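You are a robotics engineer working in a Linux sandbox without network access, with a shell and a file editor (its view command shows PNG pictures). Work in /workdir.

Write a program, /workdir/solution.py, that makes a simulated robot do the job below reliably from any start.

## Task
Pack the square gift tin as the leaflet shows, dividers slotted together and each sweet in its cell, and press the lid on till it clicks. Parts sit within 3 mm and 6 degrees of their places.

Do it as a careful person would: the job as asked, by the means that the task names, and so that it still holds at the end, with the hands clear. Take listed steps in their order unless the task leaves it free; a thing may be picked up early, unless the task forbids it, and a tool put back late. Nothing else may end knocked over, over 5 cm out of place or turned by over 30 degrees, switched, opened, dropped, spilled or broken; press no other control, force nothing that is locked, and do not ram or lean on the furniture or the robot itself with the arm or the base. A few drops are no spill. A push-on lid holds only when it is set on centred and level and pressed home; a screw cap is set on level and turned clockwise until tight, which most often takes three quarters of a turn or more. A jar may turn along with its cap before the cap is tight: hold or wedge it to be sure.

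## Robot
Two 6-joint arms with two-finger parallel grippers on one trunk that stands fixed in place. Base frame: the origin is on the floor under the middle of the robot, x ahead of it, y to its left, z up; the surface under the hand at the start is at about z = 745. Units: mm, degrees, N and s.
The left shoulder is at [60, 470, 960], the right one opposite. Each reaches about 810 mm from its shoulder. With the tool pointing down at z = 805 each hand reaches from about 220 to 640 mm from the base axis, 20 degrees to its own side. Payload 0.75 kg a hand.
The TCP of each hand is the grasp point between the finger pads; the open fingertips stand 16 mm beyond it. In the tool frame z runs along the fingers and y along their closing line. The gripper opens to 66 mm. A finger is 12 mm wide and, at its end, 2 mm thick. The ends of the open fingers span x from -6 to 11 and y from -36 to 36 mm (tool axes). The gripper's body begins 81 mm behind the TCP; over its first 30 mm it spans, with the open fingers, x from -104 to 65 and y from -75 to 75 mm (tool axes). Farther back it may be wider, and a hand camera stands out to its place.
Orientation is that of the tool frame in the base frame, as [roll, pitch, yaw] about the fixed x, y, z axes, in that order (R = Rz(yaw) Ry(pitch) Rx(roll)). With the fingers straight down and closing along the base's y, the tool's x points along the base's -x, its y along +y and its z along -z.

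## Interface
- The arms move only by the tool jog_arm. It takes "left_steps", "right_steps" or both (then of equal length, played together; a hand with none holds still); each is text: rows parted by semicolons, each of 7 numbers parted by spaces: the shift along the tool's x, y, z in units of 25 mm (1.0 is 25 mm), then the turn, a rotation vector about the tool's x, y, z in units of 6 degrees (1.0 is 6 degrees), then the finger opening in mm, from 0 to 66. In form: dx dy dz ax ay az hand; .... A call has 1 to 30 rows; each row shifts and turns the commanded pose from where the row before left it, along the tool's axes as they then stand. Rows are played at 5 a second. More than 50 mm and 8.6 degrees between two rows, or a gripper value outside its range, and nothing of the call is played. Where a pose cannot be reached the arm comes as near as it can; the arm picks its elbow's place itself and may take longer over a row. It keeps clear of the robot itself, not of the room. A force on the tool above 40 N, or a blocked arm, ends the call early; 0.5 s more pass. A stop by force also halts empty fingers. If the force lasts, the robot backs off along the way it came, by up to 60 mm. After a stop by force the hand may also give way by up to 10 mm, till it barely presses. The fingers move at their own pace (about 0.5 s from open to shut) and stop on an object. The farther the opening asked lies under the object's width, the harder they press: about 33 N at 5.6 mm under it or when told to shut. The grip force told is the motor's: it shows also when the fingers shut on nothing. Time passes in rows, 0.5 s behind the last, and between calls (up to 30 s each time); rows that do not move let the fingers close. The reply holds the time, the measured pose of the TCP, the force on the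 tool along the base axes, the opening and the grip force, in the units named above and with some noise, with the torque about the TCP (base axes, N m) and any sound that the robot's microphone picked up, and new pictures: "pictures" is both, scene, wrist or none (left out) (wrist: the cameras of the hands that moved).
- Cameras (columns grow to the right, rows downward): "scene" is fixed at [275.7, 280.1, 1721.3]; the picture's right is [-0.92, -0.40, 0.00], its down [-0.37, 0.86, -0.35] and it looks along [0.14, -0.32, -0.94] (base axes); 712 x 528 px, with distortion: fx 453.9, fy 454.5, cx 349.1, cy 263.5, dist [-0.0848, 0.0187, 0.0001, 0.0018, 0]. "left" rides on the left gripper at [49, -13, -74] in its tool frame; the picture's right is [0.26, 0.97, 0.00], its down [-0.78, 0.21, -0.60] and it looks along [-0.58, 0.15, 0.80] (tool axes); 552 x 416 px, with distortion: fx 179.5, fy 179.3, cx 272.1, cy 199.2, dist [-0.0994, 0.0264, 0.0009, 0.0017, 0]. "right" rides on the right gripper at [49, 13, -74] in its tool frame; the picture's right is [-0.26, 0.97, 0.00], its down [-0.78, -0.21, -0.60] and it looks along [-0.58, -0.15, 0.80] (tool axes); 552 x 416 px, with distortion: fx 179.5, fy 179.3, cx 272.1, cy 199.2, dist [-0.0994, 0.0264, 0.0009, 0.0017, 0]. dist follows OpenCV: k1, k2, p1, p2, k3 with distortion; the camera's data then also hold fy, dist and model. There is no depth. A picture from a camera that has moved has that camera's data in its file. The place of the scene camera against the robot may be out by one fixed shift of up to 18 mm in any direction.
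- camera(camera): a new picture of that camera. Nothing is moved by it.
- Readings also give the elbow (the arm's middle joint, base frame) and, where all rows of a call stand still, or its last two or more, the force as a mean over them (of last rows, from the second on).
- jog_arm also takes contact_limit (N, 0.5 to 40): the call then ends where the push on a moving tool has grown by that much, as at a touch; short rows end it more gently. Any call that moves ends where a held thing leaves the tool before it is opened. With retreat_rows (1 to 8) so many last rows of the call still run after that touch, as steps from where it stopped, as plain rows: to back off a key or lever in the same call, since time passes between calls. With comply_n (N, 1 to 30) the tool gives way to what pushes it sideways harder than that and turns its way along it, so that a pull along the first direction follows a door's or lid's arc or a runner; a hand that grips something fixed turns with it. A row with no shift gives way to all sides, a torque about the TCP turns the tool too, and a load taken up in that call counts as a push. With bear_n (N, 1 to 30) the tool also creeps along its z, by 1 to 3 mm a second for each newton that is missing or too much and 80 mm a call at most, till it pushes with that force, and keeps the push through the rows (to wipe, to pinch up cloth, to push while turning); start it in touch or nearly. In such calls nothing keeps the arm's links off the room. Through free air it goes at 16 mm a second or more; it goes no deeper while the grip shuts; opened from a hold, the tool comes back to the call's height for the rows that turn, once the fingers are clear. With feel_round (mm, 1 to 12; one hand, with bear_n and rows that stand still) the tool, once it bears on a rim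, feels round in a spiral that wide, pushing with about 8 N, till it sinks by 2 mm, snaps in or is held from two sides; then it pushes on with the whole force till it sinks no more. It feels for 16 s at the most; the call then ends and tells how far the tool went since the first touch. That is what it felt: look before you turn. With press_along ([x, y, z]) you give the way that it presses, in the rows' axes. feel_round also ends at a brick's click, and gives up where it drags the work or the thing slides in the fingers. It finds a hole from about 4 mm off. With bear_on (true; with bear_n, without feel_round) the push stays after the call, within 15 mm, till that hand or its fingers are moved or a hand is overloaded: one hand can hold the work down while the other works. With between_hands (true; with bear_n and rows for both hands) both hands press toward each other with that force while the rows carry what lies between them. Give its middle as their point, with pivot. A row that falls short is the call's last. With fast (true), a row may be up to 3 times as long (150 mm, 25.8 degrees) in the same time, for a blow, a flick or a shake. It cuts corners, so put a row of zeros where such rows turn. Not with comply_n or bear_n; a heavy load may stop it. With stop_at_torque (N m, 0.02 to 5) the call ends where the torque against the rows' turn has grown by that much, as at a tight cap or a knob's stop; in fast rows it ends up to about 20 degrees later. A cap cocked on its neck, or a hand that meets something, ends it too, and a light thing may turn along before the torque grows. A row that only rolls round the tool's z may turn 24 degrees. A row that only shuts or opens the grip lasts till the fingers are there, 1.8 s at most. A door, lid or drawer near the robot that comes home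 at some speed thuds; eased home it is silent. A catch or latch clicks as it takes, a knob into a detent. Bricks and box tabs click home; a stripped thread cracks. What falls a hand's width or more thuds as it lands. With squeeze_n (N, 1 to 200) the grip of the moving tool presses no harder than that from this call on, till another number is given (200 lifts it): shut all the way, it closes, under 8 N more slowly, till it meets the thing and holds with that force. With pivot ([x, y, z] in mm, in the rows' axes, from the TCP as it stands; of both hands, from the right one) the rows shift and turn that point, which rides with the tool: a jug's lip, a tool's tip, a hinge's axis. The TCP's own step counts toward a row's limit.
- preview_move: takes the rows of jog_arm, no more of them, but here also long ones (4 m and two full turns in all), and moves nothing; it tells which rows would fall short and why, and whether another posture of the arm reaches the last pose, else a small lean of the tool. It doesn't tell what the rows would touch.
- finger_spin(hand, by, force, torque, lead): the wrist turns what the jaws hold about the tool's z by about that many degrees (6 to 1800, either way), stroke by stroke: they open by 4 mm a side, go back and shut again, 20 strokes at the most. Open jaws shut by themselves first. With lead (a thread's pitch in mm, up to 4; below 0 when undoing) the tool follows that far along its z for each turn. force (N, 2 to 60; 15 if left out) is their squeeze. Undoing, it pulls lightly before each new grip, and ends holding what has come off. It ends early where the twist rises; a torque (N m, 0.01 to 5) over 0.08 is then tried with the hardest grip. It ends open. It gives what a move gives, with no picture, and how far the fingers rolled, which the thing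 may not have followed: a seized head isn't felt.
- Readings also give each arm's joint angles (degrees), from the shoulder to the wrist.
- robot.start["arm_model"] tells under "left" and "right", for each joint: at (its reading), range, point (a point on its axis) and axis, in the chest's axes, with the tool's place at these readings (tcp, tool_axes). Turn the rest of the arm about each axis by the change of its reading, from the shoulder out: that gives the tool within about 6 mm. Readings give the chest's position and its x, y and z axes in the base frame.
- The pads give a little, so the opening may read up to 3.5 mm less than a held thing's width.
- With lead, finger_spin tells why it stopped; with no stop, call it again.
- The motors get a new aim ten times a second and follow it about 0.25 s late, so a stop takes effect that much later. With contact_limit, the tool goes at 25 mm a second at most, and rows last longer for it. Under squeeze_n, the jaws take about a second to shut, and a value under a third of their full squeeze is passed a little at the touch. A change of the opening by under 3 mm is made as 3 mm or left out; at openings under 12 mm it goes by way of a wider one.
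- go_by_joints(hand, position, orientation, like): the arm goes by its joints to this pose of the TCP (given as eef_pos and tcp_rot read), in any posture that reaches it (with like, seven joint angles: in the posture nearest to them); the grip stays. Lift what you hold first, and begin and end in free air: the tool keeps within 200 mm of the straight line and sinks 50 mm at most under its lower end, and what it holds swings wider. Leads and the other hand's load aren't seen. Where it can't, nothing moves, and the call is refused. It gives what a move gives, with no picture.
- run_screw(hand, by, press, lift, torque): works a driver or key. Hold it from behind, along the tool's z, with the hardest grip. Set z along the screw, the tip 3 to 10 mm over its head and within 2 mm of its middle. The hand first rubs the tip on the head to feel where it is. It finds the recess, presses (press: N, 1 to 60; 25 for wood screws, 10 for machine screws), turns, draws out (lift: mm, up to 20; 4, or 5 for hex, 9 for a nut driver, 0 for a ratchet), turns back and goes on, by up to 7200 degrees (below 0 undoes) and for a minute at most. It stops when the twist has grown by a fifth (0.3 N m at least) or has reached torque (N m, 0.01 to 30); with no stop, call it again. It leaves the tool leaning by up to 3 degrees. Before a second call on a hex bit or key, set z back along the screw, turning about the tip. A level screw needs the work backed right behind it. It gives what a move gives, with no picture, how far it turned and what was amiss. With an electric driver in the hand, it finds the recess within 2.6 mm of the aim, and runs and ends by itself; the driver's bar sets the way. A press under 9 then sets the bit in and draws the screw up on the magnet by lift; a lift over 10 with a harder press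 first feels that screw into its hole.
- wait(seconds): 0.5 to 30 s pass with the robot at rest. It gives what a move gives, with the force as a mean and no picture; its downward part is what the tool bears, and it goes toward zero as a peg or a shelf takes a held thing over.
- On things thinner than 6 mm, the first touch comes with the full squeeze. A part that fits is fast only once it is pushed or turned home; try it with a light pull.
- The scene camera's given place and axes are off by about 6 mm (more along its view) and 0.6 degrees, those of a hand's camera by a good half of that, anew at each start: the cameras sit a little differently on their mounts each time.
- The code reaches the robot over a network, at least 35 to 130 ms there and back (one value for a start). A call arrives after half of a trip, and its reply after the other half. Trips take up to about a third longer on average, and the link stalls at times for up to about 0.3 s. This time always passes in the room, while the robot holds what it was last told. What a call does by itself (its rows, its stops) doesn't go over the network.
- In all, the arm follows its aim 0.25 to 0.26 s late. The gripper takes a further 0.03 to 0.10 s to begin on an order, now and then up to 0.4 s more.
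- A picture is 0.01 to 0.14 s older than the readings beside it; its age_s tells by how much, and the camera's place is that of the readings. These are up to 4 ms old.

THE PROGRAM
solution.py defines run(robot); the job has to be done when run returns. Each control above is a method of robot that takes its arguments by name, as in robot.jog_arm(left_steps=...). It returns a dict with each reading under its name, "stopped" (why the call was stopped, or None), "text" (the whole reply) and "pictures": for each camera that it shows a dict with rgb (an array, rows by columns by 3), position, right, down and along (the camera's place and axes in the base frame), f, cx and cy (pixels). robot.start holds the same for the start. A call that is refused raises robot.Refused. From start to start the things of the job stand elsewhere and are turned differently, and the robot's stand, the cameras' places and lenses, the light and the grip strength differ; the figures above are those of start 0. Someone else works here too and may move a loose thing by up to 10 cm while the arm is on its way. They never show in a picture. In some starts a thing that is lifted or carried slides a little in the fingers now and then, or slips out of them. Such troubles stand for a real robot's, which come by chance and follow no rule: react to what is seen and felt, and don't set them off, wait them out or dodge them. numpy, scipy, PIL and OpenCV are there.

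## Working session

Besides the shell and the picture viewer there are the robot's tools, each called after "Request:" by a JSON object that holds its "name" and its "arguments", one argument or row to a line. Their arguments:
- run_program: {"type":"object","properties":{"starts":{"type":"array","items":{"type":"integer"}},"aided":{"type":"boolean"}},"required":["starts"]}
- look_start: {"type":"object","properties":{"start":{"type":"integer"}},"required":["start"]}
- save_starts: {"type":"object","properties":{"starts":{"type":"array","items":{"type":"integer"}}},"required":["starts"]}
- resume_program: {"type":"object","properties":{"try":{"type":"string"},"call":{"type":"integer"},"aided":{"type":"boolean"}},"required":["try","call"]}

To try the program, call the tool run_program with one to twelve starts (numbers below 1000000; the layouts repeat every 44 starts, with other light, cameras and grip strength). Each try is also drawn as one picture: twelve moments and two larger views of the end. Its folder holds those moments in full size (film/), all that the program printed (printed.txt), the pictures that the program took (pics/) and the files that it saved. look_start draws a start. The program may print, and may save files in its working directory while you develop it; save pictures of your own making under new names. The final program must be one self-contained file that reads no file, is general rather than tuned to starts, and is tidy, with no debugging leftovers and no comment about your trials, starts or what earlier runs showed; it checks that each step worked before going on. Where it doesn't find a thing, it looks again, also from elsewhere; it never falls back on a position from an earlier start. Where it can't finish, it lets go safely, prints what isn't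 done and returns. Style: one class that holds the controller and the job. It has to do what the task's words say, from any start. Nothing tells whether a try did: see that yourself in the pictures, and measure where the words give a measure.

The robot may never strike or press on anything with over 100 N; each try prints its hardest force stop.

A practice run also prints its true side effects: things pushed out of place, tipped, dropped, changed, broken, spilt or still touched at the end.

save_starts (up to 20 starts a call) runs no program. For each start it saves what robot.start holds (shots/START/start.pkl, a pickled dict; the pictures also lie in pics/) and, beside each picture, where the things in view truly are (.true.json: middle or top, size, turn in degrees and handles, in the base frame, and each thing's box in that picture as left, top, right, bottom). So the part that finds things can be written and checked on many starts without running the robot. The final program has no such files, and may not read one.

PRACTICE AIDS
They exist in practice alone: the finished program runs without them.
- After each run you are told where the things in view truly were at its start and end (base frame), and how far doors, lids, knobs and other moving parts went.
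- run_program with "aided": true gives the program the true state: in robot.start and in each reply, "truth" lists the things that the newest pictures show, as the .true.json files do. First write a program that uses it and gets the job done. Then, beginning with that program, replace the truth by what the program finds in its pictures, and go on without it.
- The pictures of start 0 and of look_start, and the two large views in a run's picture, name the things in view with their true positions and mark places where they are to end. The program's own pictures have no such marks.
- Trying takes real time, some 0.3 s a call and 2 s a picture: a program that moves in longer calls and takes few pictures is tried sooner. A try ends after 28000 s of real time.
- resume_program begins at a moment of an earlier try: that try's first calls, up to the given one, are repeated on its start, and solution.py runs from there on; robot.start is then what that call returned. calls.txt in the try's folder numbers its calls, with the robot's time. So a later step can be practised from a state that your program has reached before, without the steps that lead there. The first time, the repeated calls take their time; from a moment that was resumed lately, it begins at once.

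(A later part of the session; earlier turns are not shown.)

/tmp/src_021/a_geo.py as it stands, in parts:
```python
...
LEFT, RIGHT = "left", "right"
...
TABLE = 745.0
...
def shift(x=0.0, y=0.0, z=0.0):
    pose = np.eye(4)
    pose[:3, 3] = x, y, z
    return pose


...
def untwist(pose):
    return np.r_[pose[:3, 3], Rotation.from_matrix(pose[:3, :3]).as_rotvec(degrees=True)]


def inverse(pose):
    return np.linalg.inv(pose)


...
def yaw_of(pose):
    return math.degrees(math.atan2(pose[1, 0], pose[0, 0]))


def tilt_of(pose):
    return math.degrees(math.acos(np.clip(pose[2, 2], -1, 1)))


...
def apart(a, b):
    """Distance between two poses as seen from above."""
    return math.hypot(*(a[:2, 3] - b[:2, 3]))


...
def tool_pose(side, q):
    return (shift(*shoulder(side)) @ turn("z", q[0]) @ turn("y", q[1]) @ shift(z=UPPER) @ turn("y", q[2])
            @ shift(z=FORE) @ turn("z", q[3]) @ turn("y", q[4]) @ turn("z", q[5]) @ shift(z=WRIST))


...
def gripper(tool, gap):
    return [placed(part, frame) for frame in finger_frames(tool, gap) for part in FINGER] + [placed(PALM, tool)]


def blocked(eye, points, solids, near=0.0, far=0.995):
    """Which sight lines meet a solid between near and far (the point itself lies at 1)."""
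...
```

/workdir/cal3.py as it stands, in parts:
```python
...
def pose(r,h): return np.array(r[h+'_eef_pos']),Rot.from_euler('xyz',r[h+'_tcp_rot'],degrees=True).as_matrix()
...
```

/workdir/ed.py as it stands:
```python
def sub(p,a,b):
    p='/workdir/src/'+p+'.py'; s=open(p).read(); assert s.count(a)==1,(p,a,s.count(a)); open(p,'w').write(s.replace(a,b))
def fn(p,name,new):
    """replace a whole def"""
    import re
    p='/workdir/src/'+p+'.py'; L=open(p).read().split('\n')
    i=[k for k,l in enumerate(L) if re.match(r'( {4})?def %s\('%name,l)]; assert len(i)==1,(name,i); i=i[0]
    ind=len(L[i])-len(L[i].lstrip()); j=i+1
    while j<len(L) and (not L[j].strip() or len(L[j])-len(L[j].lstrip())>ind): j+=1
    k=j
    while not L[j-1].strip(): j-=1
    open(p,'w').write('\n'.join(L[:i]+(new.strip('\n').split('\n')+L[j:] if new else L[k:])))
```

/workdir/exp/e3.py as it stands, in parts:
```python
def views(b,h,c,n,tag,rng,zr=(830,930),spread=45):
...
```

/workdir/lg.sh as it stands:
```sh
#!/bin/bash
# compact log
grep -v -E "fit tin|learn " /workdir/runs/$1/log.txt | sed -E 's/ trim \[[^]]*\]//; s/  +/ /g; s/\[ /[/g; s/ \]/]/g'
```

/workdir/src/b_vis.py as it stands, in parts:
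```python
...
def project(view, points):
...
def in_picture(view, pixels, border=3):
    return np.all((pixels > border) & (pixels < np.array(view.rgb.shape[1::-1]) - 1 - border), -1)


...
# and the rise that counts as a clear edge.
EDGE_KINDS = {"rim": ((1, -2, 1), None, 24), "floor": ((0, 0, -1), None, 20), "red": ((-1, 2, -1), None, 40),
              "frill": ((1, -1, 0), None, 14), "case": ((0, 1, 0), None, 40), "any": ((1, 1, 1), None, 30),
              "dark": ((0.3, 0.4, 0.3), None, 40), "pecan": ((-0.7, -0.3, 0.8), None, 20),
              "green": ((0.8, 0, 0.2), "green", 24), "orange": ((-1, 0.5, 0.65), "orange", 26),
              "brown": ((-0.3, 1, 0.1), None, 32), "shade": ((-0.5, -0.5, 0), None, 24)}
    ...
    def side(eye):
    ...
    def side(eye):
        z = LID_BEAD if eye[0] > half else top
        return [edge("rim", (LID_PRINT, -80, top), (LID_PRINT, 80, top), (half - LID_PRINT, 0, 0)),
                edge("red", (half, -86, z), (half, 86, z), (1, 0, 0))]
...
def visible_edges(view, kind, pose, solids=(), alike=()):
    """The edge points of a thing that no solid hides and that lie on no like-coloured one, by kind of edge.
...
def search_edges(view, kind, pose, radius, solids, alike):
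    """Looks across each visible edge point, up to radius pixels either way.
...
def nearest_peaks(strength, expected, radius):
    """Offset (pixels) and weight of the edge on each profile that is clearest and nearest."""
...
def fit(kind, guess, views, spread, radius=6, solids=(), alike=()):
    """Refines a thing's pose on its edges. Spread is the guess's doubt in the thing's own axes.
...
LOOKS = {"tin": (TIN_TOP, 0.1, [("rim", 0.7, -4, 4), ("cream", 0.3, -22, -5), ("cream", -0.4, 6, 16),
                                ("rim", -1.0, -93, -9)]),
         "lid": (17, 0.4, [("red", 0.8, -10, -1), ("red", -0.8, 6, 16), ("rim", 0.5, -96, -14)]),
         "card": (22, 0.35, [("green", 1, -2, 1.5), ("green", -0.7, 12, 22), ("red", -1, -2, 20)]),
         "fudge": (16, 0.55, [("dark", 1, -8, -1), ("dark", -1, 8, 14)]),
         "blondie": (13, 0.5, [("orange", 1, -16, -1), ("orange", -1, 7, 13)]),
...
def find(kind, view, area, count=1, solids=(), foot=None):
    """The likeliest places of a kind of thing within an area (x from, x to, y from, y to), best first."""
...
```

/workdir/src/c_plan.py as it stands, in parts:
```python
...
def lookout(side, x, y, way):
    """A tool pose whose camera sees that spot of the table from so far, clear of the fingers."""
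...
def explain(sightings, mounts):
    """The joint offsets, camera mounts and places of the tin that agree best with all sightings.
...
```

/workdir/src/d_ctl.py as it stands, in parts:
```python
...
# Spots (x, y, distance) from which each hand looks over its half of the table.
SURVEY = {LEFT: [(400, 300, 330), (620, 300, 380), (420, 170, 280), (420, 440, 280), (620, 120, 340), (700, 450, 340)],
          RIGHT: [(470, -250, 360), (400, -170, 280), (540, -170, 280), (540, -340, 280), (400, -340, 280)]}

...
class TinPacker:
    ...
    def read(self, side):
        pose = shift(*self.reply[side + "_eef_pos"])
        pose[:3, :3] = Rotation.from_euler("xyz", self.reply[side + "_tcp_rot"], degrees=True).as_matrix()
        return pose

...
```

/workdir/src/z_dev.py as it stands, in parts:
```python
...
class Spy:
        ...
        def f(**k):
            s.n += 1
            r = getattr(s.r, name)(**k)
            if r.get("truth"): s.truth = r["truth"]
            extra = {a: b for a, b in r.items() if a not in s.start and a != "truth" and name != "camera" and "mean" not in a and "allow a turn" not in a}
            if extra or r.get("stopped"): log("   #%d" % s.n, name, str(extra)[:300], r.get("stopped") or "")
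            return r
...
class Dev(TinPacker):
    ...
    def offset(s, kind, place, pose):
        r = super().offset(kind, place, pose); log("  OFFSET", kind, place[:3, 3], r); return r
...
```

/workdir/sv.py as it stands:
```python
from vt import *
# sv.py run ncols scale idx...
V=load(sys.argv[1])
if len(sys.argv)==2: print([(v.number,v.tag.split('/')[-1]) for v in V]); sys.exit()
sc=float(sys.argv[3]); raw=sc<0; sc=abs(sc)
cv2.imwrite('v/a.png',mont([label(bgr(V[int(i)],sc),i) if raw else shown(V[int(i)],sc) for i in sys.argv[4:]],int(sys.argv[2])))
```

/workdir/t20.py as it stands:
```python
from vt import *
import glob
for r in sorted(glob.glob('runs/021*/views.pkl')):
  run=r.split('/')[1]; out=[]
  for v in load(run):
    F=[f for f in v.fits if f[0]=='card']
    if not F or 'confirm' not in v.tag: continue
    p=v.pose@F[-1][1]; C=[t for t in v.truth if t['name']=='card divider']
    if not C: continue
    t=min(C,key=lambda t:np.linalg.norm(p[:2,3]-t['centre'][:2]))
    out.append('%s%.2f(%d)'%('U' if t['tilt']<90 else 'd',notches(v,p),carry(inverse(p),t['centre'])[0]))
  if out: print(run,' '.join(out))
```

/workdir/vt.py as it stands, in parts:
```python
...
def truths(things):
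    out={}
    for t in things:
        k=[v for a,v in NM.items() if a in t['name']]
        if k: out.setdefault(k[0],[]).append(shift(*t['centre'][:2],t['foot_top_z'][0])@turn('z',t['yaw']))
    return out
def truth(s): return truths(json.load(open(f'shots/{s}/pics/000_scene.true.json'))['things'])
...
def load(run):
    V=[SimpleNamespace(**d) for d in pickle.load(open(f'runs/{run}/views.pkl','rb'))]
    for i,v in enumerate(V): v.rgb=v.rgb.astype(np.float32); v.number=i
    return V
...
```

```bash
cd /workdir && cat > /tmp/c.py <<'E'
from vt import *
import glob
exec(open('src/c_plan.py').read())
np.set_printoptions(precision=2,suppress=True,linewidth=200)
for r in sorted(glob.glob('runs/02[012]*')):
    S=sorted(glob.glob(r+'/snap*.pkl'))
    if not S: continue
    S=pickle.load(open(S[0],'rb')); A=S['arms']; mounts={s:a.given_mount for s,a in A.items()}
    m,c=explain(S['sightings'],mounts); o=''
    for s in S['sightings']:
        p=m.mount[s.side]@s.from_camera
        if s.stay is not None: p=inverse(m.tin[s.stay])@tool_pose(s.side,s.joints+m.offset[s.side])@p
        x=np.sum((s.weight@untwist(p))**2)
        if x>12: o+=' %s%s:%d'%(s.side[0],s.stay,x)
    print(r[5:],m.offset['left'],m.offset['right'],'n%d %d'%(len(S['sightings']),c),o)
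E
PYTHONPATH=.:$PYTHONPATH python /tmp/c.py; python sv.py 022_start12 3 1 5 6 11 12 13 15
```

```text
020_start10 [ 2.14 -0.28  0.23 -3.97  3.28 -1.77] [ 0.68  0.   -0.03  0.07 -0.51  0.52] n22 184  l0:24 l0:19 l1:17 l1:16 l1:17
020_start2 [-0.89  0.1  -0.22  0.05  0.07 -0.06] [ 0.3   0.59 -0.07 -3.51  3.62  0.69] n22 119  r0:12
020_start4 [ 1.26 -0.32  0.13 -3.56 -0.57  0.82] [-0.19 -0.34  0.54  0.13 -1.18  1.  ] n22 72 
020_start5 [-1.73  0.18 -0.04  3.59 -1.12  3.15] [ 0.16 -0.12 -0.04 -1.27  1.3  -0.83] n22 104  r1:13
020_start7 [-1.52  0.81 -0.99  3.51 -0.83  1.25] [ 0.25  0.05  0.28 -1.78 -0.75  5.2 ] n22 176  l0:23 l1:12
020_start8 [ 0.76 -0.22  0.48 -0.01  0.3  -0.16] [ 2.    0.15 -0.39 -3.32 -2.28 -1.63] n22 107  r1:15
021_start11 [-0.16  0.21 -0.17  1.9   1.72 -0.57] [ 0.82  0.06  0.04 -1.02 -0.6   1.37] n22 115  r1:13
021_start15 [-0.17 -0.04  0.16 -0.05 -2.09  3.19] [-0.87  0.01 -0.09  1.33 -0.18 -1.09] n22 69 
021_start18 [-0.6   0.06  0.1   1.69 -0.45 -0.3 ] [ 0.93  0.06  0.09 -2.64 -0.46  1.51] n22 87 
021_start19 [-0.15 -0.08  0.09 -0.69 -0.08  5.88] [-0.18  0.46 -0.76 -0.67  2.79 -1.74] n22 86  l0:16 r1:14
021_start20 [-1.34  0.22  0.2   2.   -2.74  0.5 ] [-0.18  0.38 -0.38 -1.75  1.63 -0.78] n22 131  l0:14
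021_start26 [-0.02  0.23 -0.33  0.    1.49 -1.65] [-0.08  0.04  0.1  -0.24  1.26  1.15] n22 62 
021_start3 [ 0.33  0.12 -0.22  1.1   1.37 -3.36] [ 0.7   0.21  0.05 -0.51 -2.4   5.14] n21 115  r1:22 r1:13
021_start5 [-1.73  0.16 -0.04  3.6  -1.13  3.18] [ 0.15 -0.08 -0.08 -1.3   1.32 -0.74] n22 101 
021_start6 [-0.3   0.26 -0.26  1.47  1.29 -1.73] [ 0.49  0.07 -0.15 -0.86  0.48  1.58] n22 108  r1:37
021_start7 [-1.56  0.86 -1.02  3.53 -0.82  1.16] [ 0.25 -0.01  0.35 -1.77 -0.78  5.19] n22 165 
021_start8 [ 0.72 -0.21  0.47 -0.01  0.28 -0.12] [ 2.    0.14 -0.37 -3.29 -2.29 -1.53] n22 102  r1:12
021_start9 [ 0.11 -0.2   0.02 -1.47  0.5   4.24] [-0.88 -0.16  0.2   1.3   2.07 -0.13] n22 100  r1:12
022_start12 [-0.33  0.36 -0.23  0.81  1.3   1.16] [ 2.69 -0.27  0.14  1.7   1.24  3.8 ] n21 345  r0:14 r1:52 l1:138 r3:18 l5:16 l5:20
022_start13 [ 0.54 -0.11  0.19 -0.82  0.66 -1.4 ] [-0.5  -0.64  0.79  1.78 -0.59 -4.25] n22 59 
022_start14 [ 0.38 -0.49  1.03 -2.57 -2.9  -1.15] [-0.39 -0.12  0.17 -0.7   0.81  2.  ] n22 85 
022_start16 [ 1.38 -0.44  0.3  -2.65  1.8   4.55] [-0.59 -0.11  0.16  2.32  0.02 -2.96] n21 113 
022_start17 [ 0.78  0.1  -0.04 -1.96  1.11  2.42] [ 0.68  0.39 -0.46 -2.43  1.52 -1.3 ] n22 63 
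022_start19 [-0.2  -0.16  0.17 -0.66 -0.1   5.89] [-0.13  0.37 -0.63 -0.66  2.77 -1.71] n22 64 
022_start21 [-0.75  0.08  0.29  2.52  0.11 -0.72] [-0.73 -0.53  0.81  2.3   0.11 -1.22] n21 115  r1:12
022_start22 [ 0.27  0.23 -0.7  -1.04 -0.51 -0.31] [-0.25 -0.11 -0.15  0.66 -0.96 -0.59] n22 207  r1:13 r1:19 r1:21 l1:21
022_start23 [-0.68 -0.02  0.42  2.26 -0.76 -3.1 ] [-0.81  0.01 -0.24  2.31  0.38  2.32] n26 123  r0:15
022_start24 [-0.18  0.06  0.35  2.08  0.88 -2.31] [ 1.01 -0.02 -0.05 -1.2  -1.03  1.48] n22 151  l0:13 l1:13 l1:13 l1:14
022_start3 [ 0.28  0.15 -0.28  1.12  1.39 -3.39] [ 0.67  0.14  0.12 -0.49 -2.4   5.07] n22 158  r0:21 r1:17 r1:13 r1:14
022_start8 [ 0.8  -0.18  0.44  0.    0.3  -0.12] [ 1.98  0.2  -0.48 -3.31 -2.28 -1.52] n22 80  r1:13
```

View /workdir/v/a.png

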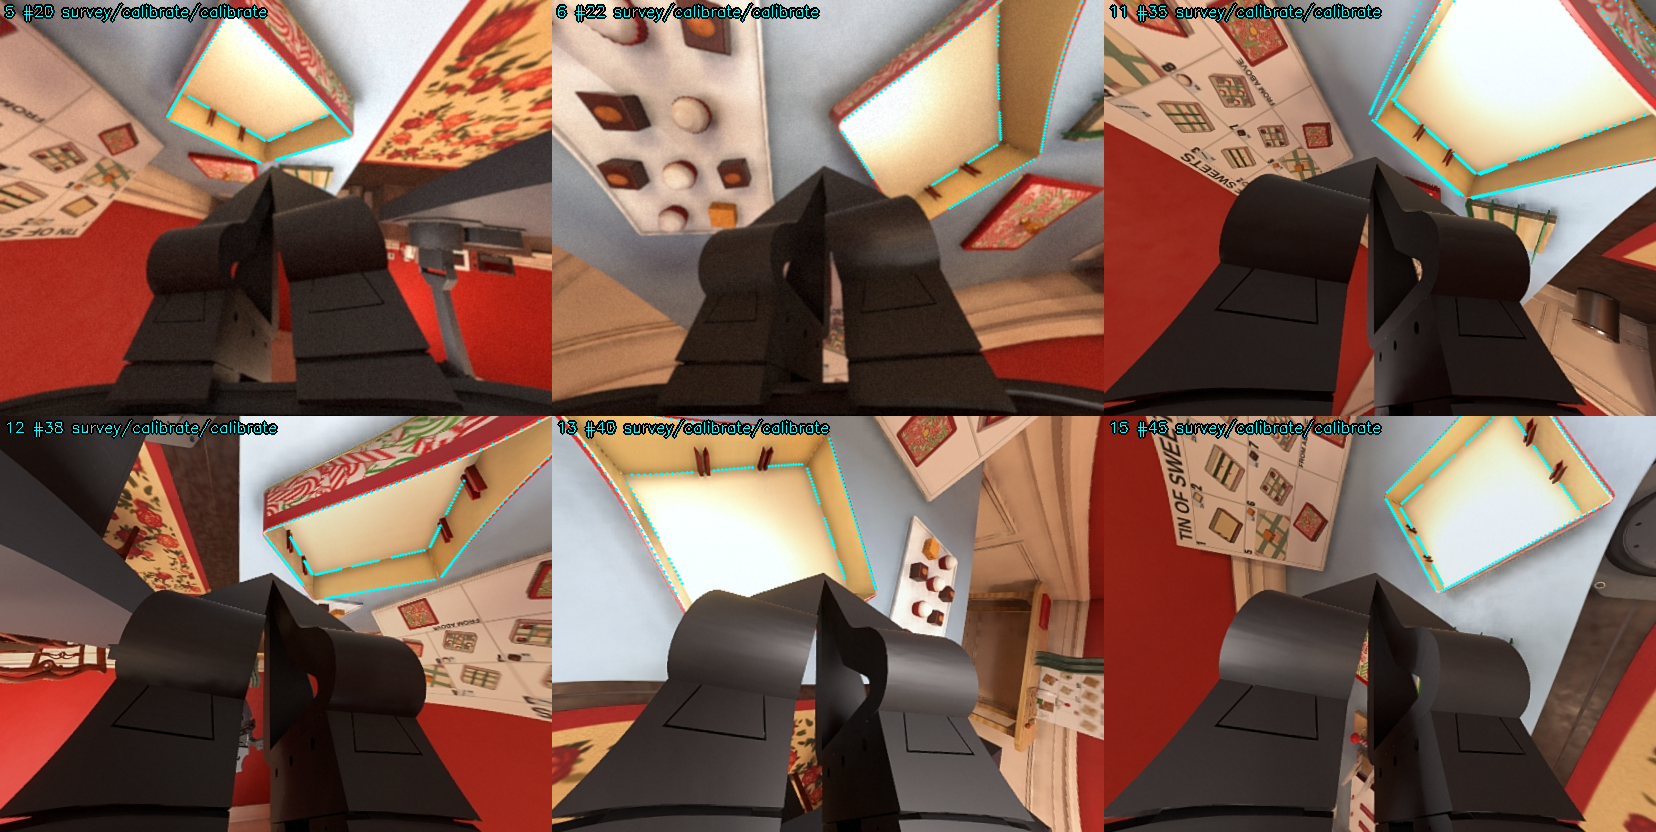

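```bash
cd /workdir && grep -E "fit (tin|fing)|TROUBLE|calibrated|PICK|learn|drew" runs/022_start23/log.txt | sed -E 's/  +/ /g' | sed -n 1,20p | cut -c1-130;  grep -E "learn" runs/022_start23/log.txt | awk '{printf "%s%s%s%s ", substr($2,1,1), substr($3,1,1), $5, $6}'; python sv.py 022_start23 3 1 1 2 3
```

```text
 fit tin [0] at [472.6 -12.2 757.7] 78.9 d [ 0.5 -3.5 12.7 -1. -0.3 0.9] n 205 0.86
 fit fingers [1] at [ 455.3 -294. 998.2] -155.6 d [ 3.9 -0.5 1.7 0.1 0. -0.3] n 46 1.00
 learn right True stay 0 +1.8 [0. 0. 0. 0. 0. 0.] [ 1.45 3.85 0.84 -0.03 0.02 0.13]
 fit tin [2] at [471.8 -16.6 739.7] 81.7 d [-4.2 -1. -5.3 -1.5 0.8 2.7] n 109 0.55
 fit tin [2] at [471.9 -17.8 740. ] 81.8 d [ 6.5 -5.6 -5. -0.9 1. -5.2] n 107 0.54
 fit tin [2] at [740.9 -61.7 749.4] 109.5 d [-3.1 -4.2 4.4 1. -0.8 1.5] n 36 0.26
 fit tin [3] at [478.6 -3.6 752.8] 81.9 d [ 9.9 -5.2 7.8 -2.7 1.9 3. ] n 193 0.79
 learn right True stay 0 +1.6 [-0.02 -0.34 -0.23 2.74 -0.83 0.58] [1.48 3.93 0.84 0.02 0. 0.13]
 fit tin [4] at [467.5 8.8 746.1] 82.0 d [ 1.7 -3.5 1.1 0.3 -0.7 0.6] n 129 0.72
 fit tin [4] at [467.5 8.8 746.1] 82.0 d [-0. -1.5 1.1 0.3 -0.7 1. ] n 129 0.72
 fit tin [5] at [469.3 1.6 751. ] 81.1 d [-5.1 -6.3 6. -1.3 -0.7 -0.3] n 149 0.76
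 learn right True stay 0 +8.9 [-0. -0.27 0.06 2.39 0.38 1.87] [0.94 4.32 0.86 0.26 0.32 0.28]
 fit tin [6] at [462.4 -1.3 746.3] 80.6 d [0.4 1.9 1.3 0.6 0.3 0.4] n 121 0.62
 fit tin [6] at [462.4 -1.3 746.3] 80.6 d [ 1.1 3.8 1.3 0.6 0.3 -0.4] n 121 0.62
 fit tin [6] at [709.9 231.1 745.4] 94.4 d [-0. -0.9 0.4 0.2 -0.9 -1.6] n 32 0.16
 fit tin [7] at [463.1 -2.5 747. ] 80.4 d [-0.7 1. 2. 0.4 0.8 0.2] n 150 0.82
 fit tin [8] at [463.4 -2.3 745.6] 80.4 d [-0.5 0.1 0.6 -0.2 0.1 0. ] n 156 0.73
 fit tin [8] at [463.4 -2.3 745.6] 80.4 d [ 0.8 -0.3 0.6 -0.2 0.1 -0.6] n 156 0.73
 fit tin [9] at [462.3 -2. 747.3] 80.6 d [-0.4 1.4 2.3 0.5 0.5 0.2] n 133 0.71
 fit tin [9] at [462.3 -2. 747.3] 80.6 d [0.9 0.9 2.3 0.5 0.5 2.6] n 133 0.71
rT0+1.8 rT0+1.6 rT0+8.9 rT0+8.0 rT0+0.1 rT0+3.8 rT0+2.0 rT0+0.0 rT0+2.1 rT0+0.7 rT0+3.2 rT0+4.1 lT0+2.8 lT0+3.0 lT0+6.7 lT0+8.7 lT0+5.2 rT1+1.7 rT1+1.2 rT1+6.0 rT1+1.0 lT1+16.6 lT1+9.6 lT1+11.0 lT1+10.5 lT1+2.7 
```

View /workdir/v/a.png

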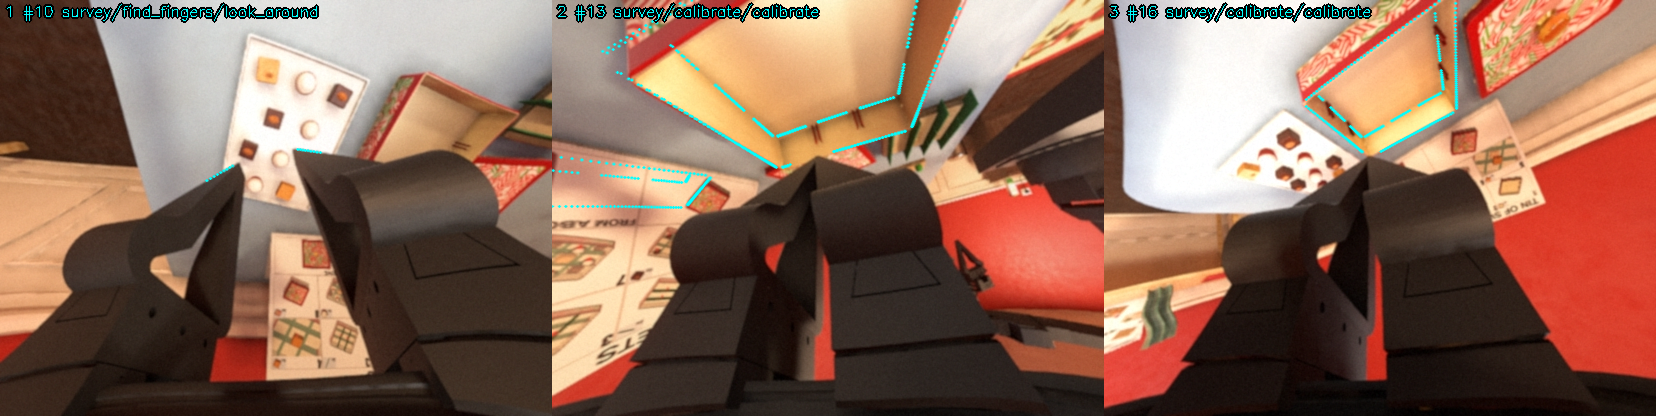

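```bash
cd /workdir && cat > t22.py <<'E'
from vt import *
import glob
exec(open('src/c_plan.py').read())
np.set_printoptions(precision=2,suppress=True,linewidth=200)
def shares(v,kind,p,solids=()):
    st,mo,ex=search_edges(v,kind,p,2,solids,())[:3]
    names=np.concatenate([[]]+[[e.name]*len(e.pixels) for e in visible_edges(v,kind,p,solids,())])
    if len(st)<6: return 0,0,0,0
    off,cl=nearest_peaks(st,ex,2); ok=(cl>.15)&(abs(off)<.9)
    return [f(ok[names==n]) if (names==n).any() else 0 for n in('rim','floor') for f in(np.sum,np.mean)]
G=[];B=[]
for r in sorted(glob.glob('runs/02[12]*')):
    S=sorted(glob.glob(r+'/snap*.pkl'))
    if not S or 'start12' in r: continue
    A=pickle.load(open(S[0],'rb'))['arms']; g=[]
    for v in pickle.load(open(r+'/views.pkl','rb')):
        v=SimpleNamespace(**v)
        if not v.side or not('calibrate' in v.tag or 'find_tin' in v.tag): continue
        v.rgb=v.rgb.astype(np.float32); T=truths(v.truth).get('tin')
        if not T: continue
        true=tool_pose(v.side,v.joints+A[v.side].offset)@A[v.side].mount
        for k,p,_ in v.fits:
            w=true@p@shift(z=54); s=shares(v,'tin',v.pose@p)
            good=apart(w,T[0])<12 and tilt_of(w)<1.0 and abs(w[2,3]-799)<2.5
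            (g if good else B).append((*s,tilt_of(w),w[2,3]-799,apart(w,T[0])))
    g=np.array(g); print(r[5:],'good min',g.min(0)[:4],'med',np.median(g,0)[:4])
B=np.array(B); print(len(B)); print(B[np.argsort(-B[:,1])][:25])
E
python t22.py
```

```text
Traceback (most recent call last):
  File "/workdir/t22.py", line 26, in <module>
    g=np.array(g); print(r[5:],'good min',g.min(0)[:4],'med',np.median(g,0)[:4])
                                          ~~~~~^^^
ValueError: zero-size array to reduction operation minimum which has no identity
```

```bash
cd /workdir && sed -i "s/    g=np.array(g); print/    if not g: continue\n    g=np.array(g); print/; s/        if not T: continue//; s/good=apart(w,T\[0\])<12 and /good=/; s/,apart(w,T\[0\])))/))/; s/; T=truths(v.truth).get('tin')//" t22.py && python t22.py
```

```text
021_start11 good min [68.    0.72 56.    0.84] med [120.     0.99  79.5    1.  ]
021_start15 good min [71.    0.92 58.    0.82] med [114.     1.    82.     0.95]
021_start18 good min [81.    0.74 53.    0.85] med [130.     1.    86.     0.97]
021_start19 good min [68.    0.86 52.    0.72] med [132.     1.    76.     0.97]
021_start20 good min [90.    0.86 56.    0.76] med [126.     1.    77.     0.94]
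021_start26 good min [84.    0.74 52.    0.9 ] med [112.5    1.    86.     0.98]
021_start3 good min [0. 0. 0. 0.] med [ 0.   0.  10.   0.2]
021_start5 good min [89.    0.85 48.    0.81] med [121.5   1.   83.    1. ]
021_start6 good min [88.    0.96 45.    0.65] med [120.5    1.    75.     0.88]
021_start7 good min [89.    0.72 54.    0.84] med [117.5    1.    80.5    0.99]
021_start8 good min [0. 0. 0. 0.] med [43.    0.53  0.    0.  ]
021_start9 good min [87.    0.82 61.    0.85] med [123.     1.    83.     0.99]
022_start13 good min [82.    0.78 45.    0.74] med [121.5    1.    72.5    0.91]
022_start14 good min [79.    0.73 32.    0.48] med [119.    1.   76.    0.9]
022_start16 good min [31.   0.5  0.   0. ] med [114.5    1.    71.5    0.88]
022_start17 good min [82.    0.72 53.    0.67] med [119.5    1.    75.5    0.94]
022_start19 good min [71.    0.89 50.    0.68] med [131.     1.    75.     0.96]
022_start21 good min [93.    0.64 13.    0.28] med [124.5    1.    63.5    0.75]
022_start22 good min [81.    0.66 57.    0.93] med [127.   1.  83.   1.]
022_start23 good min [30.    0.21  0.    0.  ] med [102.     0.93  32.5    0.42]
022_start24 good min [83.    0.78 49.    0.78] med [116.5    1.    78.     0.93]
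022_start3 good min [75.    0.65 47.    0.73] med [125.     1.    73.     0.94]
022_start8 good min [81.    0.97 54.    0.84] med [113.     1.    82.5    0.99]
123
[[ 97.     1.    63.     0.7    1.57   0.87]
 [113.     1.    48.     0.84   1.29   4.58]
 [ 51.     0.93   4.     0.25   6.22  -5.5 ]
 [ 62.     0.85  24.     0.31   1.06   1.44]
 [ 62.     0.85  24.     0.31   1.07   1.45]
 [ 95.     0.83  22.     0.29   1.33   1.58]
 [ 95.     0.83  22.     0.29   1.34   1.59]
 [ 89.     0.8   22.     0.3    1.67   1.88]
 [ 89.     0.8   22.     0.3    1.68   1.89]
 [ 92.     0.8   23.     0.3    1.57   1.48]
 [ 92.     0.8   23.     0.3    1.56   1.47]
 [ 40.     0.74   1.     0.03   1.68  -1.36]
 [ 40.     0.74   0.     0.     1.14  -2.36]
 [ 37.     0.67   1.     0.12   4.31   1.79]
 [ 80.     0.67  68.     0.83   2.6    0.09]
 [ 76.     0.66  30.     0.35   2.51   0.83]
 [ 35.     0.65   5.     1.     3.47  -4.07]
 [ 74.     0.64  34.     0.4    2.1    0.66]
 [ 37.     0.64  21.     0.55   1.17  -3.6 ]
 [ 40.     0.61   0.     0.     2.73  -4.35]
 [ 84.     0.57  59.     0.63   2.74  -0.48]
 [ 78.     0.56  33.     0.45   2.92  21.66]
 [ 61.     0.55  50.     0.54   3.84   7.35]
 [ 24.     0.49   0.     0.     1.14   2.14]
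 [ 38.     0.49   0.     0.     4.99   6.88]]
```

```bash
cd /workdir && cat > t23.py <<'E'
from vt import *
import vt,glob
exec(open('src/c_plan.py').read())
np.set_printoptions(precision=2,suppress=True,linewidth=200)
for r in sorted(glob.glob('runs/022*')):
    S=sorted(glob.glob(r+'/snap*.pkl'))
    if not S or 'start12' in r: continue
    S=pickle.load(open(S[0],'rb')); A=S['arms']; V=[]
    for v in pickle.load(open(r+'/views.pkl','rb')):
        v=SimpleNamespace(**v)
        s=[s for s in S['sightings'] if v.side and s.stay is not None and np.allclose(s.joints,v.joints)]
        if s: v.rgb=v.rgb.astype(np.float32); V.append((v,s[0]))
    o=r[5:]
    for mix,clear in (((0,0,-1),20),((0.5,0,-1),12),((0.7,0,-1),10),((0,0.8,-1),8)):
        EDGE_KINDS['floor']=(mix,None,clear); sh=[]
        for v,s in V:
            f=fit('tin',s.pose,[v],(8,8,6,2.5,2.5,3),4); sh.append(f.share); s.from_camera=inverse(v.pose)@f.pose
        m,c=explain(S['sightings'],{s:a.given_mount for s,a in A.items()})
        o+=' | %.2f %.2f %4d'%(min(sh),np.mean(sh),c)
    print(o)
E
python t23.py
```

```text
022_start13 | 0.83 0.93   59 | 0.84 0.96   53 | 0.84 0.96   54 | 0.81 0.95   62
022_start14 | 0.79 0.92   85 | 0.82 0.95   82 | 0.77 0.96   82 | 0.81 0.96   83
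022_start16 | 0.82 0.94  113 | 0.89 0.97  113 | 0.84 0.95  129 | 0.80 0.91  133
022_start17 | 0.81 0.94   64 | 0.82 0.97   70 | 0.82 0.97   72 | 0.82 0.96   75
022_start19 | 0.88 0.95   64 | 0.93 0.98   62 | 0.93 0.98   72 | 0.89 0.97   78
022_start21 | 0.75 0.87  116 | 0.76 0.91  111 | 0.76 0.94  114 | 0.73 0.93  113
022_start22 | 0.76 0.96  208 | 0.77 0.96  217 | 0.77 0.96  236 | 0.77 0.95  244
022_start23 | 0.75 0.83  125 | 0.77 0.86  122 | 0.79 0.89  136 | 0.73 0.90  126
022_start24 | 0.85 0.95  152 | 0.85 0.97  155 | 0.83 0.97  163 | 0.80 0.96  164
022_start3 | 0.76 0.93  159 | 0.76 0.95  155 | 0.77 0.96  163 | 0.74 0.95  157
022_start8 | 0.92 0.98   80 | 0.95 0.99   84 | 0.95 0.99   98 | 0.90 0.98  107
```

```bash
cd /workdir && ./lg.sh 022_start13 | grep -E "fit card|PICK|TROUBLE|stock|drew" | cut -c1-170 | sed -n 1,42p; sed -i 's/runs\/021\*/runs\/022*/' t20.py; python t20.py
```

```text
 stock [('blondie', [330.0, -182.0], 75, 0.92), ('blondie', [544.0, -169.0], 60, 0.81), ('fudge', [449.0, -230.0], 60, 0.98), ('fudge', [495.0, -118.0], 74, 0.98), ('fudg
 fit card [14] at [324.1 410. 752.3] 84.6 d [0.1 -0.6 -0.7 0.2 0.1 0.6] n 60 0.76
 fit card [14] at [363.8 405.4 752.9] 84.3 d [1.6 -1.1 -0.1 0.2 0. 0.3] n 80 1.00
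 fit card [17] at [363.4 402.2 752.] 83.5 d [-4.5 0.1 -1. 0.3 -0. -0.5] n 68 0.85
 fit card [17] at [329.6 460.6 753.] 83.0 d [-0. -0.1 -0. 0. -0. -1.] n 16 0.30
 fit card [17] at [322.6 407.9 752.9] 82.6 d [-13.2 0.5 -0.1 0.1 0. -0.4] n 28 0.80
 fit card [17] at [403.7 406.7 753.2] 83.9 d [7.6 0.1 0.2 0.2 0. -0.1] n 74 0.93
 stock [('lid', [562.0, 392.0], 7, 0.71), ('card', [363.0, 402.0], 84, 0.59), ('card', [324.0, 410.0], 85, 0.58), ('card', [404.0, 407.0], 84, 0.42)]
 PICK left tin [403. 130.] [403. 130.] cost 0.7 lean 0 roll 0 0 yaw -32 turn 0 notch 0.00
 drew tin [402.89 129.96] 58.1 -> [332.89 99.96] 90.0 edge 240.76944426421136
 fit card [33] at [363.3 403.9 752.] 83.9 d [1.7 0.3 -0. -0. -0. 0.4] n 48 0.74
 fit card [34] at [324. 409.6 752.2] 83.9 d [-0.4 0.1 -0. -0. 0. -0.7] n 59 0.83
 fit card [35] at [403.3 401.1 753.2] 83.9 d [-5.6 -0.2 -0.1 -0. -0. -0.] n 69 0.86
 PICK left card [324. 410.] [0. -30.] cost 1.0 lean 0 roll 0 0 yaw -96 turn 0 notch 0.47
 fit card [36] at [323.8 409.9 752.2] 83.9 d [0.3 0.2 -0. -0. -0. -0.] n 59 0.88
 fit card [37] at [324.1 411. 752.2] 84.0 d [1.1 -0.2 -0.1 -0.1 -0. 0.1] n 48 0.81
 fit card [38, 39] at [339.5 131.6 817.3] -0.6 d [1.6 0.3 0.8 0. -0.3 -0.3] n 91 0.78
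 fit card [41, 42] at [329.5 133.4 796.3] -0.0 d [-0.5 0.1 -0.8 0.1 -0.3 -0.] n 112 0.83
 fit card [43, 44] at [324.4 133. 787.9] 0.1 d [-0.1 0.1 0.5 0.1 0.5 0.2] n 119 0.86
 fit card [45, 46] at [324.3 132.9 782.4] 0.6 d [0.3 0.1 0.1 0.1 -0.1 0.1] n 110 0.80
 fit card [47, 48] at [324. 134. 765.1] 1.0 d [0.3 0.1 -0.8 0.1 -0.4 0.] n 90 0.65
 fit card [49, 50] at [324.8 131.9 748.2] 1.0 d [-0. -0.1 0.7 0.1 0.2 0.1] n 86 0.65
TROUBLE no fitting card is within reach
 fit card [54] at [363.6 403.1 751.9] 83.5 d [-1.6 -0.5 -1.1 0.3 -0. -0.5] n 67 0.84
 fit card [54] at [403.7 405.3 753.3] 83.9 d [3.5 0.4 0.3 0.2 0. -0.1] n 69 0.86
 stock [('card', [364.0, 403.0], 84, 0.55), ('card', [404.0, 405.0], 84, 0.37)]
 fit card [57] at [363.8 404.5 751.8] 83.9 d [1.4 0. -0. -0.1 -0. 0.3] n 50 0.76
 fit card [58] at [403.3 400.9 753.2] 83.8 d [-4.5 -0. -0.1 -0. -0. -0.1] n 65 0.82
TROUBLE no fitting card is within reach
 fit card [62] at [363.5 402.2 751.9] 83.5 d [-1.8 -0.4 -1.1 0.3 -0. -0.5] n 64 0.80
 fit card [62] at [404.6 410.1 753.2] 83.7 d [9.1 0.1 0.2 0.2 0. -0.3] n 68 0.85
 fit card [62] at [403.3 397.3 753.3] 83.8 d [-2.9 -0.1 0. 0.1 0. 0.1] n 55 0.69
 stock [('card', [364.0, 402.0], 83, 0.54), ('card', [403.0, 397.0], 84, 0.3)]
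 fit card [65] at [363.2 403.3 751.9] 83.9 d [1. 0.4 -0. -0. -0. 0.4] n 48 0.73
 fit card [66] at [403.1 399.7 753.2] 83.8 d [2.4 0.5 -0. -0. -0. 0.] n 52 0.80
TROUBLE no fitting card is within reach
 fit card [70] at [363.8 403.6 751.8] 83.6 d [-0.5 -0.5 -1.2 0.3 -0. -0.4] n 70 0.88
 fit card [70] at [404.3 408. 753.2] 83.8 d [6.9 0.2 0.2 0.2 0. -0.2] n 73 0.92
 fit card [70] at [403.4 398.4 753.3] 83.9 d [-2.6 -0.1 0.1 0.1 -0. 0.1] n 64 0.80
 stock [('card', [364.0, 404.0], 84, 0.59), ('card', [403.0, 398.0], 84, 0.36)]
 fit card [73] at [363.4 404.3 751.8] 83.9 d [0.6 0.4 -0. -0. 0. 0.3] n 50 0.76
 fit card [74] at [403.3 399.9 753.2] 83.8 d [1.4 0.3 -0. -0.1 -0. -0.] n 52 0.79
022_start12 d0.04(-5) U0.53(-4) d0.12(-6) U0.40(-4) U1.04(-3) U0.40(-3)
022_start13 d0.00(1) U0.47(0) d0.04(0) U0.53(0) U0.54(-1) d-0.00(0) d0.07(0) d0.02(1) d0.02(0) d0.02(1) d0.03(0) d0.06(1) d0.01(1) d-0.03(0) d0.06(0) d0.07(1) d0.00(0)
022_start14 U0.61(1) d0.12(2) d0.03(3) U0.69(3) U0.82(2) U0.69(2) U1.03(3) U0.44(2) d0.06(2) d0.02(2) d0.03(2) d0.07(1)
022_start16 U0.58(-2) U0.54(-5) d-0.01(-1) d0.04(-2) U0.35(-5) U0.26(-6) U0.53(-3) U0.46(-4) d0.03(-4) d0.04(-4) d0.05(-2) d0.01(-3)
022_start17 d-0.00(1) U0.82(2) d0.01(1) U0.98(2) U0.84(2) U1.16(0) U1.05(2) U0.88(2) d0.02(1) d-0.01(0) d0.05(1) d0.04(0)
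022_start19 U0.52(1) U0.68(1) d0.10(2) d0.06(2) d0.04(2) d0.02(2)
022_start21 d0.02(-1) d0.05(-1) U0.79(-1) U0.65(-1) U0.81(-1) U0.81(-2) U0.77(-1) U0.77(-2) d0.06(-1) d-0.07(-2) d0.04(-1) d0.01(-2)
022_start22 U1.17(0) d0.09(1) U1.21(2) d0.09(0) U1.32(1) U0.91(1) U1.56(0) U0.99(0) d0.05(0) d0.01(0) d0.03(1) d-0.03(1)
022_start23 d-0.01(0) U0.88(-1) d-0.01(1) U0.65(-1) U0.80(-2) U0.97(-1) U1.06(0) U0.92(-1) d0.02(0) d0.06(0) d0.06(0) d0.02(0)
022_start24 d0.05(-3) U0.54(-3) d0.00(-3) U0.69(-2) U0.64(-3) U0.58(-5) U0.62(-4) U0.35(-5) d0.03(-5) d0.03(-6) d0.01(-3) d-0.03(-4)
022_start3 d0.01(-3) U0.73(-1) d0.04(-3) U0.60(-2) U0.41(-2) U0.04(-2) U0.38(-1) U-0.05(-1) d-0.03(-1) d0.01(0) d-0.01(-3) d-0.05(-2)
022_start8 U1.08(-2) d0.10(-3) U1.04(-3) d0.07(-3) U0.92(-1) U0.70(-2) U0.98(-3) U0.74(-3) d0.05(-4) d-0.03(-5) d0.05(-3) d0.08(-5)
```

```bash
cd /workdir && python sv.py 022_start13 3 1 14 17 54; cat > /tmp/c.py <<'E'
from vt import *
V=load('022_start13')
LOOKS['card']=(22,0.1,LOOKS['card'][2])
for i in (14,16,17,54):
    print(i,[(round(float(s),2),p[:2,3].round().tolist(),round(yaw_of(p))) for s,p in find('card',V[i],(250,700,100,700),6)])
E
PYTHONPATH=.:$PYTHONPATH python /tmp/c.py
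```

```text
14 [(0.76, [324.0, 410.0], 84), (0.38, [362.0, 404.0], 84), (0.32, [403.0, 403.0], 84), (0.22, [348.0, 562.0], 78), (0.15, [308.0, 259.0], 84), (0.13, [372.0, 558.0], 90)]
16 [(0.21, [391.0, 286.0], 84)]
17 [(0.7, [364.0, 406.0], 84), (0.49, [330.0, 460.0], 84), (0.45, [403.0, 400.0], 84), (0.22, [373.0, 697.0], 72), (0.2, [367.0, 572.0], 93), (0.17, [392.0, 586.0], 117)]
54 [(0.66, [364.0, 406.0], 84), (0.44, [403.0, 400.0], 84), (0.23, [373.0, 696.0], 72), (0.2, [364.0, 576.0], 96), (0.17, [392.0, 586.0], 117), (0.15, [348.0, 254.0], 84)]
```

View /workdir/v/a.png

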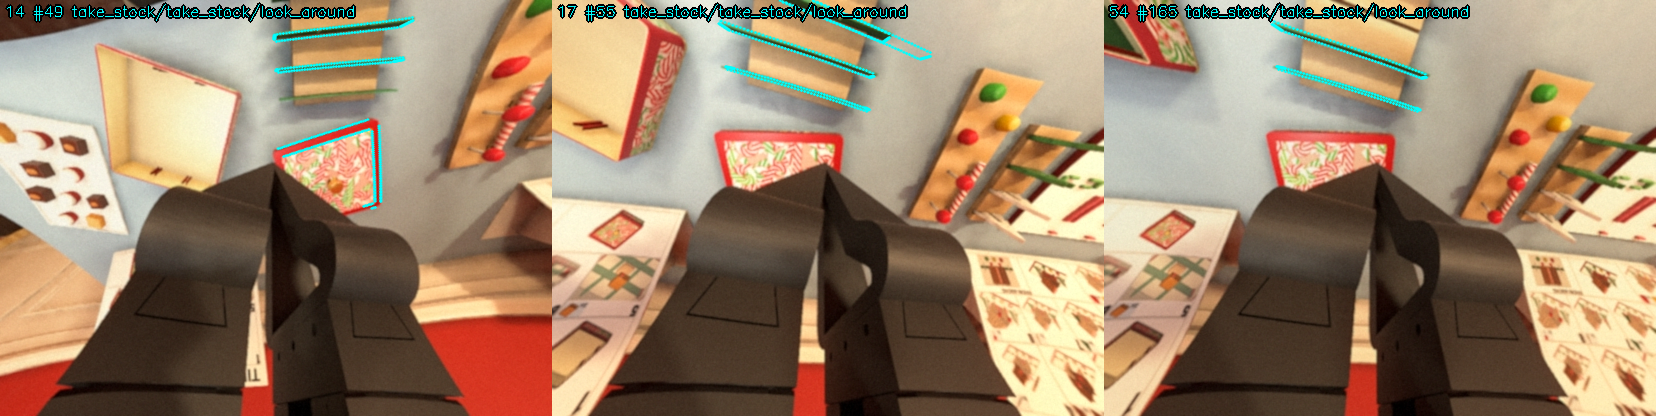

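```bash
cd /workdir && cat > t24.py <<'E'
from vt import *
import glob
exec(open('src/c_plan.py').read()); exec(open('src/d_ctl.py').read().split('class ')[0])
arms=pickle.load(open(sorted(glob.glob('runs/022_start13/snap*.pkl'))[0],'rb'))['arms']
def views(side,spots):
    a=arms[side]; out=[]
    for s in spots:
        p=lookout(side,*s)
        if p is None: print('none',s); continue
        out.append(SimpleNamespace(**{**vars(a.camera),'pose':p@a.mount,'hands':gripper(p,0)}))
    return out
def vis(v,P): return in_picture(v,project(v,P),10)&~blocked(v.pose[:3,3],P,v.hands)&(np.abs(P[:,:2]-v.pose[:2,3]).max(1)<v.pose[2,3]-TABLE)
for side,ys in((LEFT,range(600,50,-25)),(RIGHT,range(0,-550,-25))):
    V=views(side,SURVEY[side]); print(side,'y',ys)
    for x in range(800,240,-40):
        P=np.array([(x,y,770.) for y in ys]); print(x,''.join(str(n) if n else '.' for n in np.sum([vis(v,P) for v in V],0)))
R={}
for s in range(32):
    try: T=truth(s)
    except Exception: continue
    for k,l in T.items(): R.setdefault(k,[]).extend(p[:2,3] for p in l)
for k,l in R.items(): print(k,np.min(l,0),np.max(l,0))
E
python - <<'E'
from ed import *
sub('d_ctl','''SURVEY = {LEFT: [(400, 300, 330), (620, 300, 380), (420, 170, 280), (420, 440, 280), (620, 120, 340), (700, 450, 340)],
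          RIGHT: [(470, -250, 360), (400, -170, 280), (540, -170, 280), (540, -340, 280), (400, -340, 280)]}''',
'''SURVEY = {LEFT: [(400, 300, 330), (620, 300, 380), (300, 340, 330), (420, 170, 280), (420, 440, 280), (290, 220, 280),
                 (290, 440, 280), (520, 380, 300), (620, 120, 340), (700, 450, 340)],
          RIGHT: [(470, -250, 360), (340, -260, 300), (400, -130, 280), (540, -170, 280), (560, -340, 280),
                  (430, -380, 280), (300, -380, 280), (290, -130, 280), (640, -200, 280)]}''')
sub('b_vis','"floor": ((0, 0, -1), None, 20)','"floor": ((0.5, 0, -1), None, 12)')
E
python t24.py
```

```text
left y range(600, 50, -25)
800 22221223222222222211..
760 22222333332222222221..
720 2222233333333333333312
680 4432233333333333333333
640 4444434444444433334333
600 5444445644544444444333
560 5554334444344445544333
520 5554555556655444554333
480 4444556655555454465223
440 4444555665555555555322
400 4443444444544455444222
360 4444454555555565543222
320 3333344444444444455443
280 2222222223333444444344
right y range(0, -550, -25)
800 ...........11111111111
760 ..........111222222121
720 ..1.1....1222222233221
680 1122211112222233344332
640 1122222124443445544322
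600 1123333344455555555333
560 2233444444555545544344
520 3344545655556666654444
480 2223456666667666644444
440 2233455544455555433444
400 3332454455555544444443
360 2222666665655553333333
320 3344555533333222222221
280 3333433333322222211111
tin [ 405. -123.] [582. 129.]
card [280. 194.] [523. 433.]
fudge [ 313. -429.] [618. -64.]
snowball [ 323. -396.] [ 681. -111.]
blondie [ 333. -440.] [678. -70.]
lid [543. 119.] [713. 428.]
```

```bash
cd /workdir && cat ct.py; ./lg.sh 022_start14 | grep -E "fit card|OFFSET|TROUBLE|PICK" | sed -E 's/ at \[[^]]*\] [^ ]*//; s/OFFSET card \[[^]]*\]/OFF/' | sed -n 16,50p | cut -c1-120; python ct.py 022_start14 35 62
```

```text
from vt import *
# ct.py run from to : true vs estimated held thing in tin frame
V=load(sys.argv[1])
for v in V[int(sys.argv[2]):int(sys.argv[3])]:
    tn=[f for f in v.fits if f[0]=='tin']; F=[f for f in v.fits if f[0]!='tin']
    if not F or not tn or v.side!='left' and F[-1][0]=='card': continue
    k=F[-1][0]; tin=tn[-1][1]; e=inverse(tin)@F[-1][1]@shift(z=SIZE[k][2]/2); T=truths(v.truth)
    if 'tin' not in T: continue
    tt=turned_like(T['tin'][0],v.pose@tin,90); t0=[t for t in v.truth if 'gift' in t['name']][0]; tt[2,3]=t0['centre'][2]-27
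    C=[(carry(inverse(tt),t['centre']),t) for t in v.truth if [b for a,b in NM.items() if a in t['name']]==[k]]
    c,t=min(C,key=lambda c:np.linalg.norm(c[0]-e[:3,3]))
    print(v.number,'#%d'%v.call,'est',e[:3,3].round(1),Rotation.from_matrix(e[:3,:3]).as_euler('xyz',degrees=True).round(1),'true',c.round(1),'tilt',t['tilt'],'yaw',round(wrap(t['yaw']-yaw_of(tt),90)),'tin',t0['centre'][2],t0['tilt'])
 fit card [42, 43] d [0.1 0.1 -0.4 0. -0.2 -0.] n 124 0.91
 OFF [-0.25 0.11 38.01 0.16 -1.5 -0.42]
 fit card [44, 45] d [-0. 0.1 -0.4 0. 0.2 -0.] n 126 0.91
 OFF [-0.09 0.26 32.36 0.19 0.15 0.12]
 fit card [46, 47] d [0.1 -0. 0.7 0. -0.1 0.] n 104 0.75
 OFF [0.01 -0.06 16.19 0.21 0.11 0.01]
 fit card [48, 49] d [-4. -0. 0.5 0.1 0.1 0.2] n 87 0.70
 OFF [-4.05 -0.11 -0.09 0.04 0.11 0.1]
 fit card [50, 51] d [-0.3 0. 0.1 0.1 0.6 0.1] n 88 0.71
 OFF [-3.82 -0.23 -0.15 -0.68 0.34 0.22]
 fit card [52, 53] d [-0.7 0.1 0.6 0.1 1.2 0.2] n 78 0.62
 OFF [-3.2 -0.3 -0.06 -1.06 0.45 0.47]
 fit card [54, 55] d [-0.6 0.1 0. 0.1 1.1 -0.1] n 83 0.67
 OFF [-3.12 -0.24 -0.2 -1.54 0.45 0.49]
 fit card [56, 57] d [-0.6 0.1 0.1 0.1 1.2 -0.] n 76 0.63
 OFF [-3.08 -0.36 -0.16 -1.43 0.61 0.64]
 fit card [58, 59] d [0. 0.2 0.1 0.1 2. 0.1] n 71 0.66
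 OFF [-5.36 -0.12 -0.44 -1.49 1.14 1.02]
TROUBLE the divider has not gone home
 PICK right tin [336. -40.] [336. -40.] cost 0.8 lean 0 roll 0 0 yaw -2 turn 0 notch 0.00
 fit card [62, 63] d [4.2 -0.2 1.1 0. 0.7 -0.2] n 99 0.79
 fit card [67, 68] d [-0.2 -0.1 0.5 -0. 0. -0.1] n 94 0.72
 fit card [69, 70] d [0.3 -0. -0.1 -0. -0.1 -0.2] n 113 0.83
 OFF [-0.26 -0.26 38.31 0.17 -0.91 -0.8]
 fit card [71, 72] d [-0.6 0. -0.4 -0. -0.3 -0.1] n 123 0.90
 OFF [-0.45 -0.53 32.57 0.12 -0.13 -0.21]
 fit card [73, 74] d [-0.2 -0.2 0.8 -0. 0.3 0.1] n 103 0.76
 OFF [-0.21 0.69 16.62 0.08 0.57 0.06]
 fit card [75, 76] d [-3.3 -0.2 0.3 0.1 0.1 0.1] n 94 0.76
 OFF [-3.34 -0.23 -0.2 -0.07 0.02 0.01]
 fit card [77, 78] d [-0.5 0.1 0.1 0.1 0.7 0.1] n 86 0.70
 OFF [-3.44 -0.3 -0.12 -0.63 0.22 0.2]
 fit card [79, 80] d [-0.6 0.1 0.5 0.1 1. 0.1] n 79 0.64
 OFF [-3.36 -0.39 -0.1 -1.05 0.2 0.37]
 fit card [81, 82] d [-1.1 -0. 4.4 0. 1.2 -0.] n 91 0.75
37 #132 est [ 5.2 27.9 84.4] [-0.  -0.  -0.2] true [ 5.  27.8 85. ] tilt 0 yaw -1 tin 772.0 0
40 #138 est [-1.4 29.2 67.1] [ 0.1 -5.4 -0.2] true [-1.  29.1 67. ] tilt 5 yaw 0 tin 772.0 0
42 #141 est [-0.6 30.1 56. ] [ 0.2 -1.5 -0.4] true [-1.  29.1 57. ] tilt 1 yaw 0 tin 772.0 0
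44 #146 est [-0.1 30.2 50.4] [0.2 0.1 0.1] true [ 0. 30. 51.] tilt 0 yaw 0 tin 772.0 0
46 #149 est [ 0.  29.9 34.2] [0.2 0.1 0. ] true [ 0. 29. 35.] tilt 0 yaw 0 tin 772.0 0
48 #152 est [-4.  29.9 17.9] [0.  0.1 0.1] true [ 0. 30. 18.] tilt 0 yaw 0 tin 772.0 0
50 #155 est [-3.7 29.9 17.9] [-0.7  0.3  0.2] true [ 0. 30. 18.] tilt 0 yaw 0 tin 772.0 0
52 #158 est [-3.1 30.  17.9] [-1.1  0.5  0.5] true [ 1. 29. 18.] tilt 0 yaw 0 tin 772.0 0
54 #161 est [-3.  30.1 17.8] [-1.5  0.5  0.5] true [ 1.5 30.  18. ] tilt 1 yaw 0 tin 772.0 0
56 #164 est [-2.9 30.  17.8] [-1.4  0.6  0.6] true [ 1. 30. 18.] tilt 1 yaw 0 tin 772.0 0
58 #167 est [-5.1 30.3 17.6] [-1.5  1.1  1. ] true [ 1.5 30.  18. ] tilt 0 yaw 0 tin 772.0 0
```

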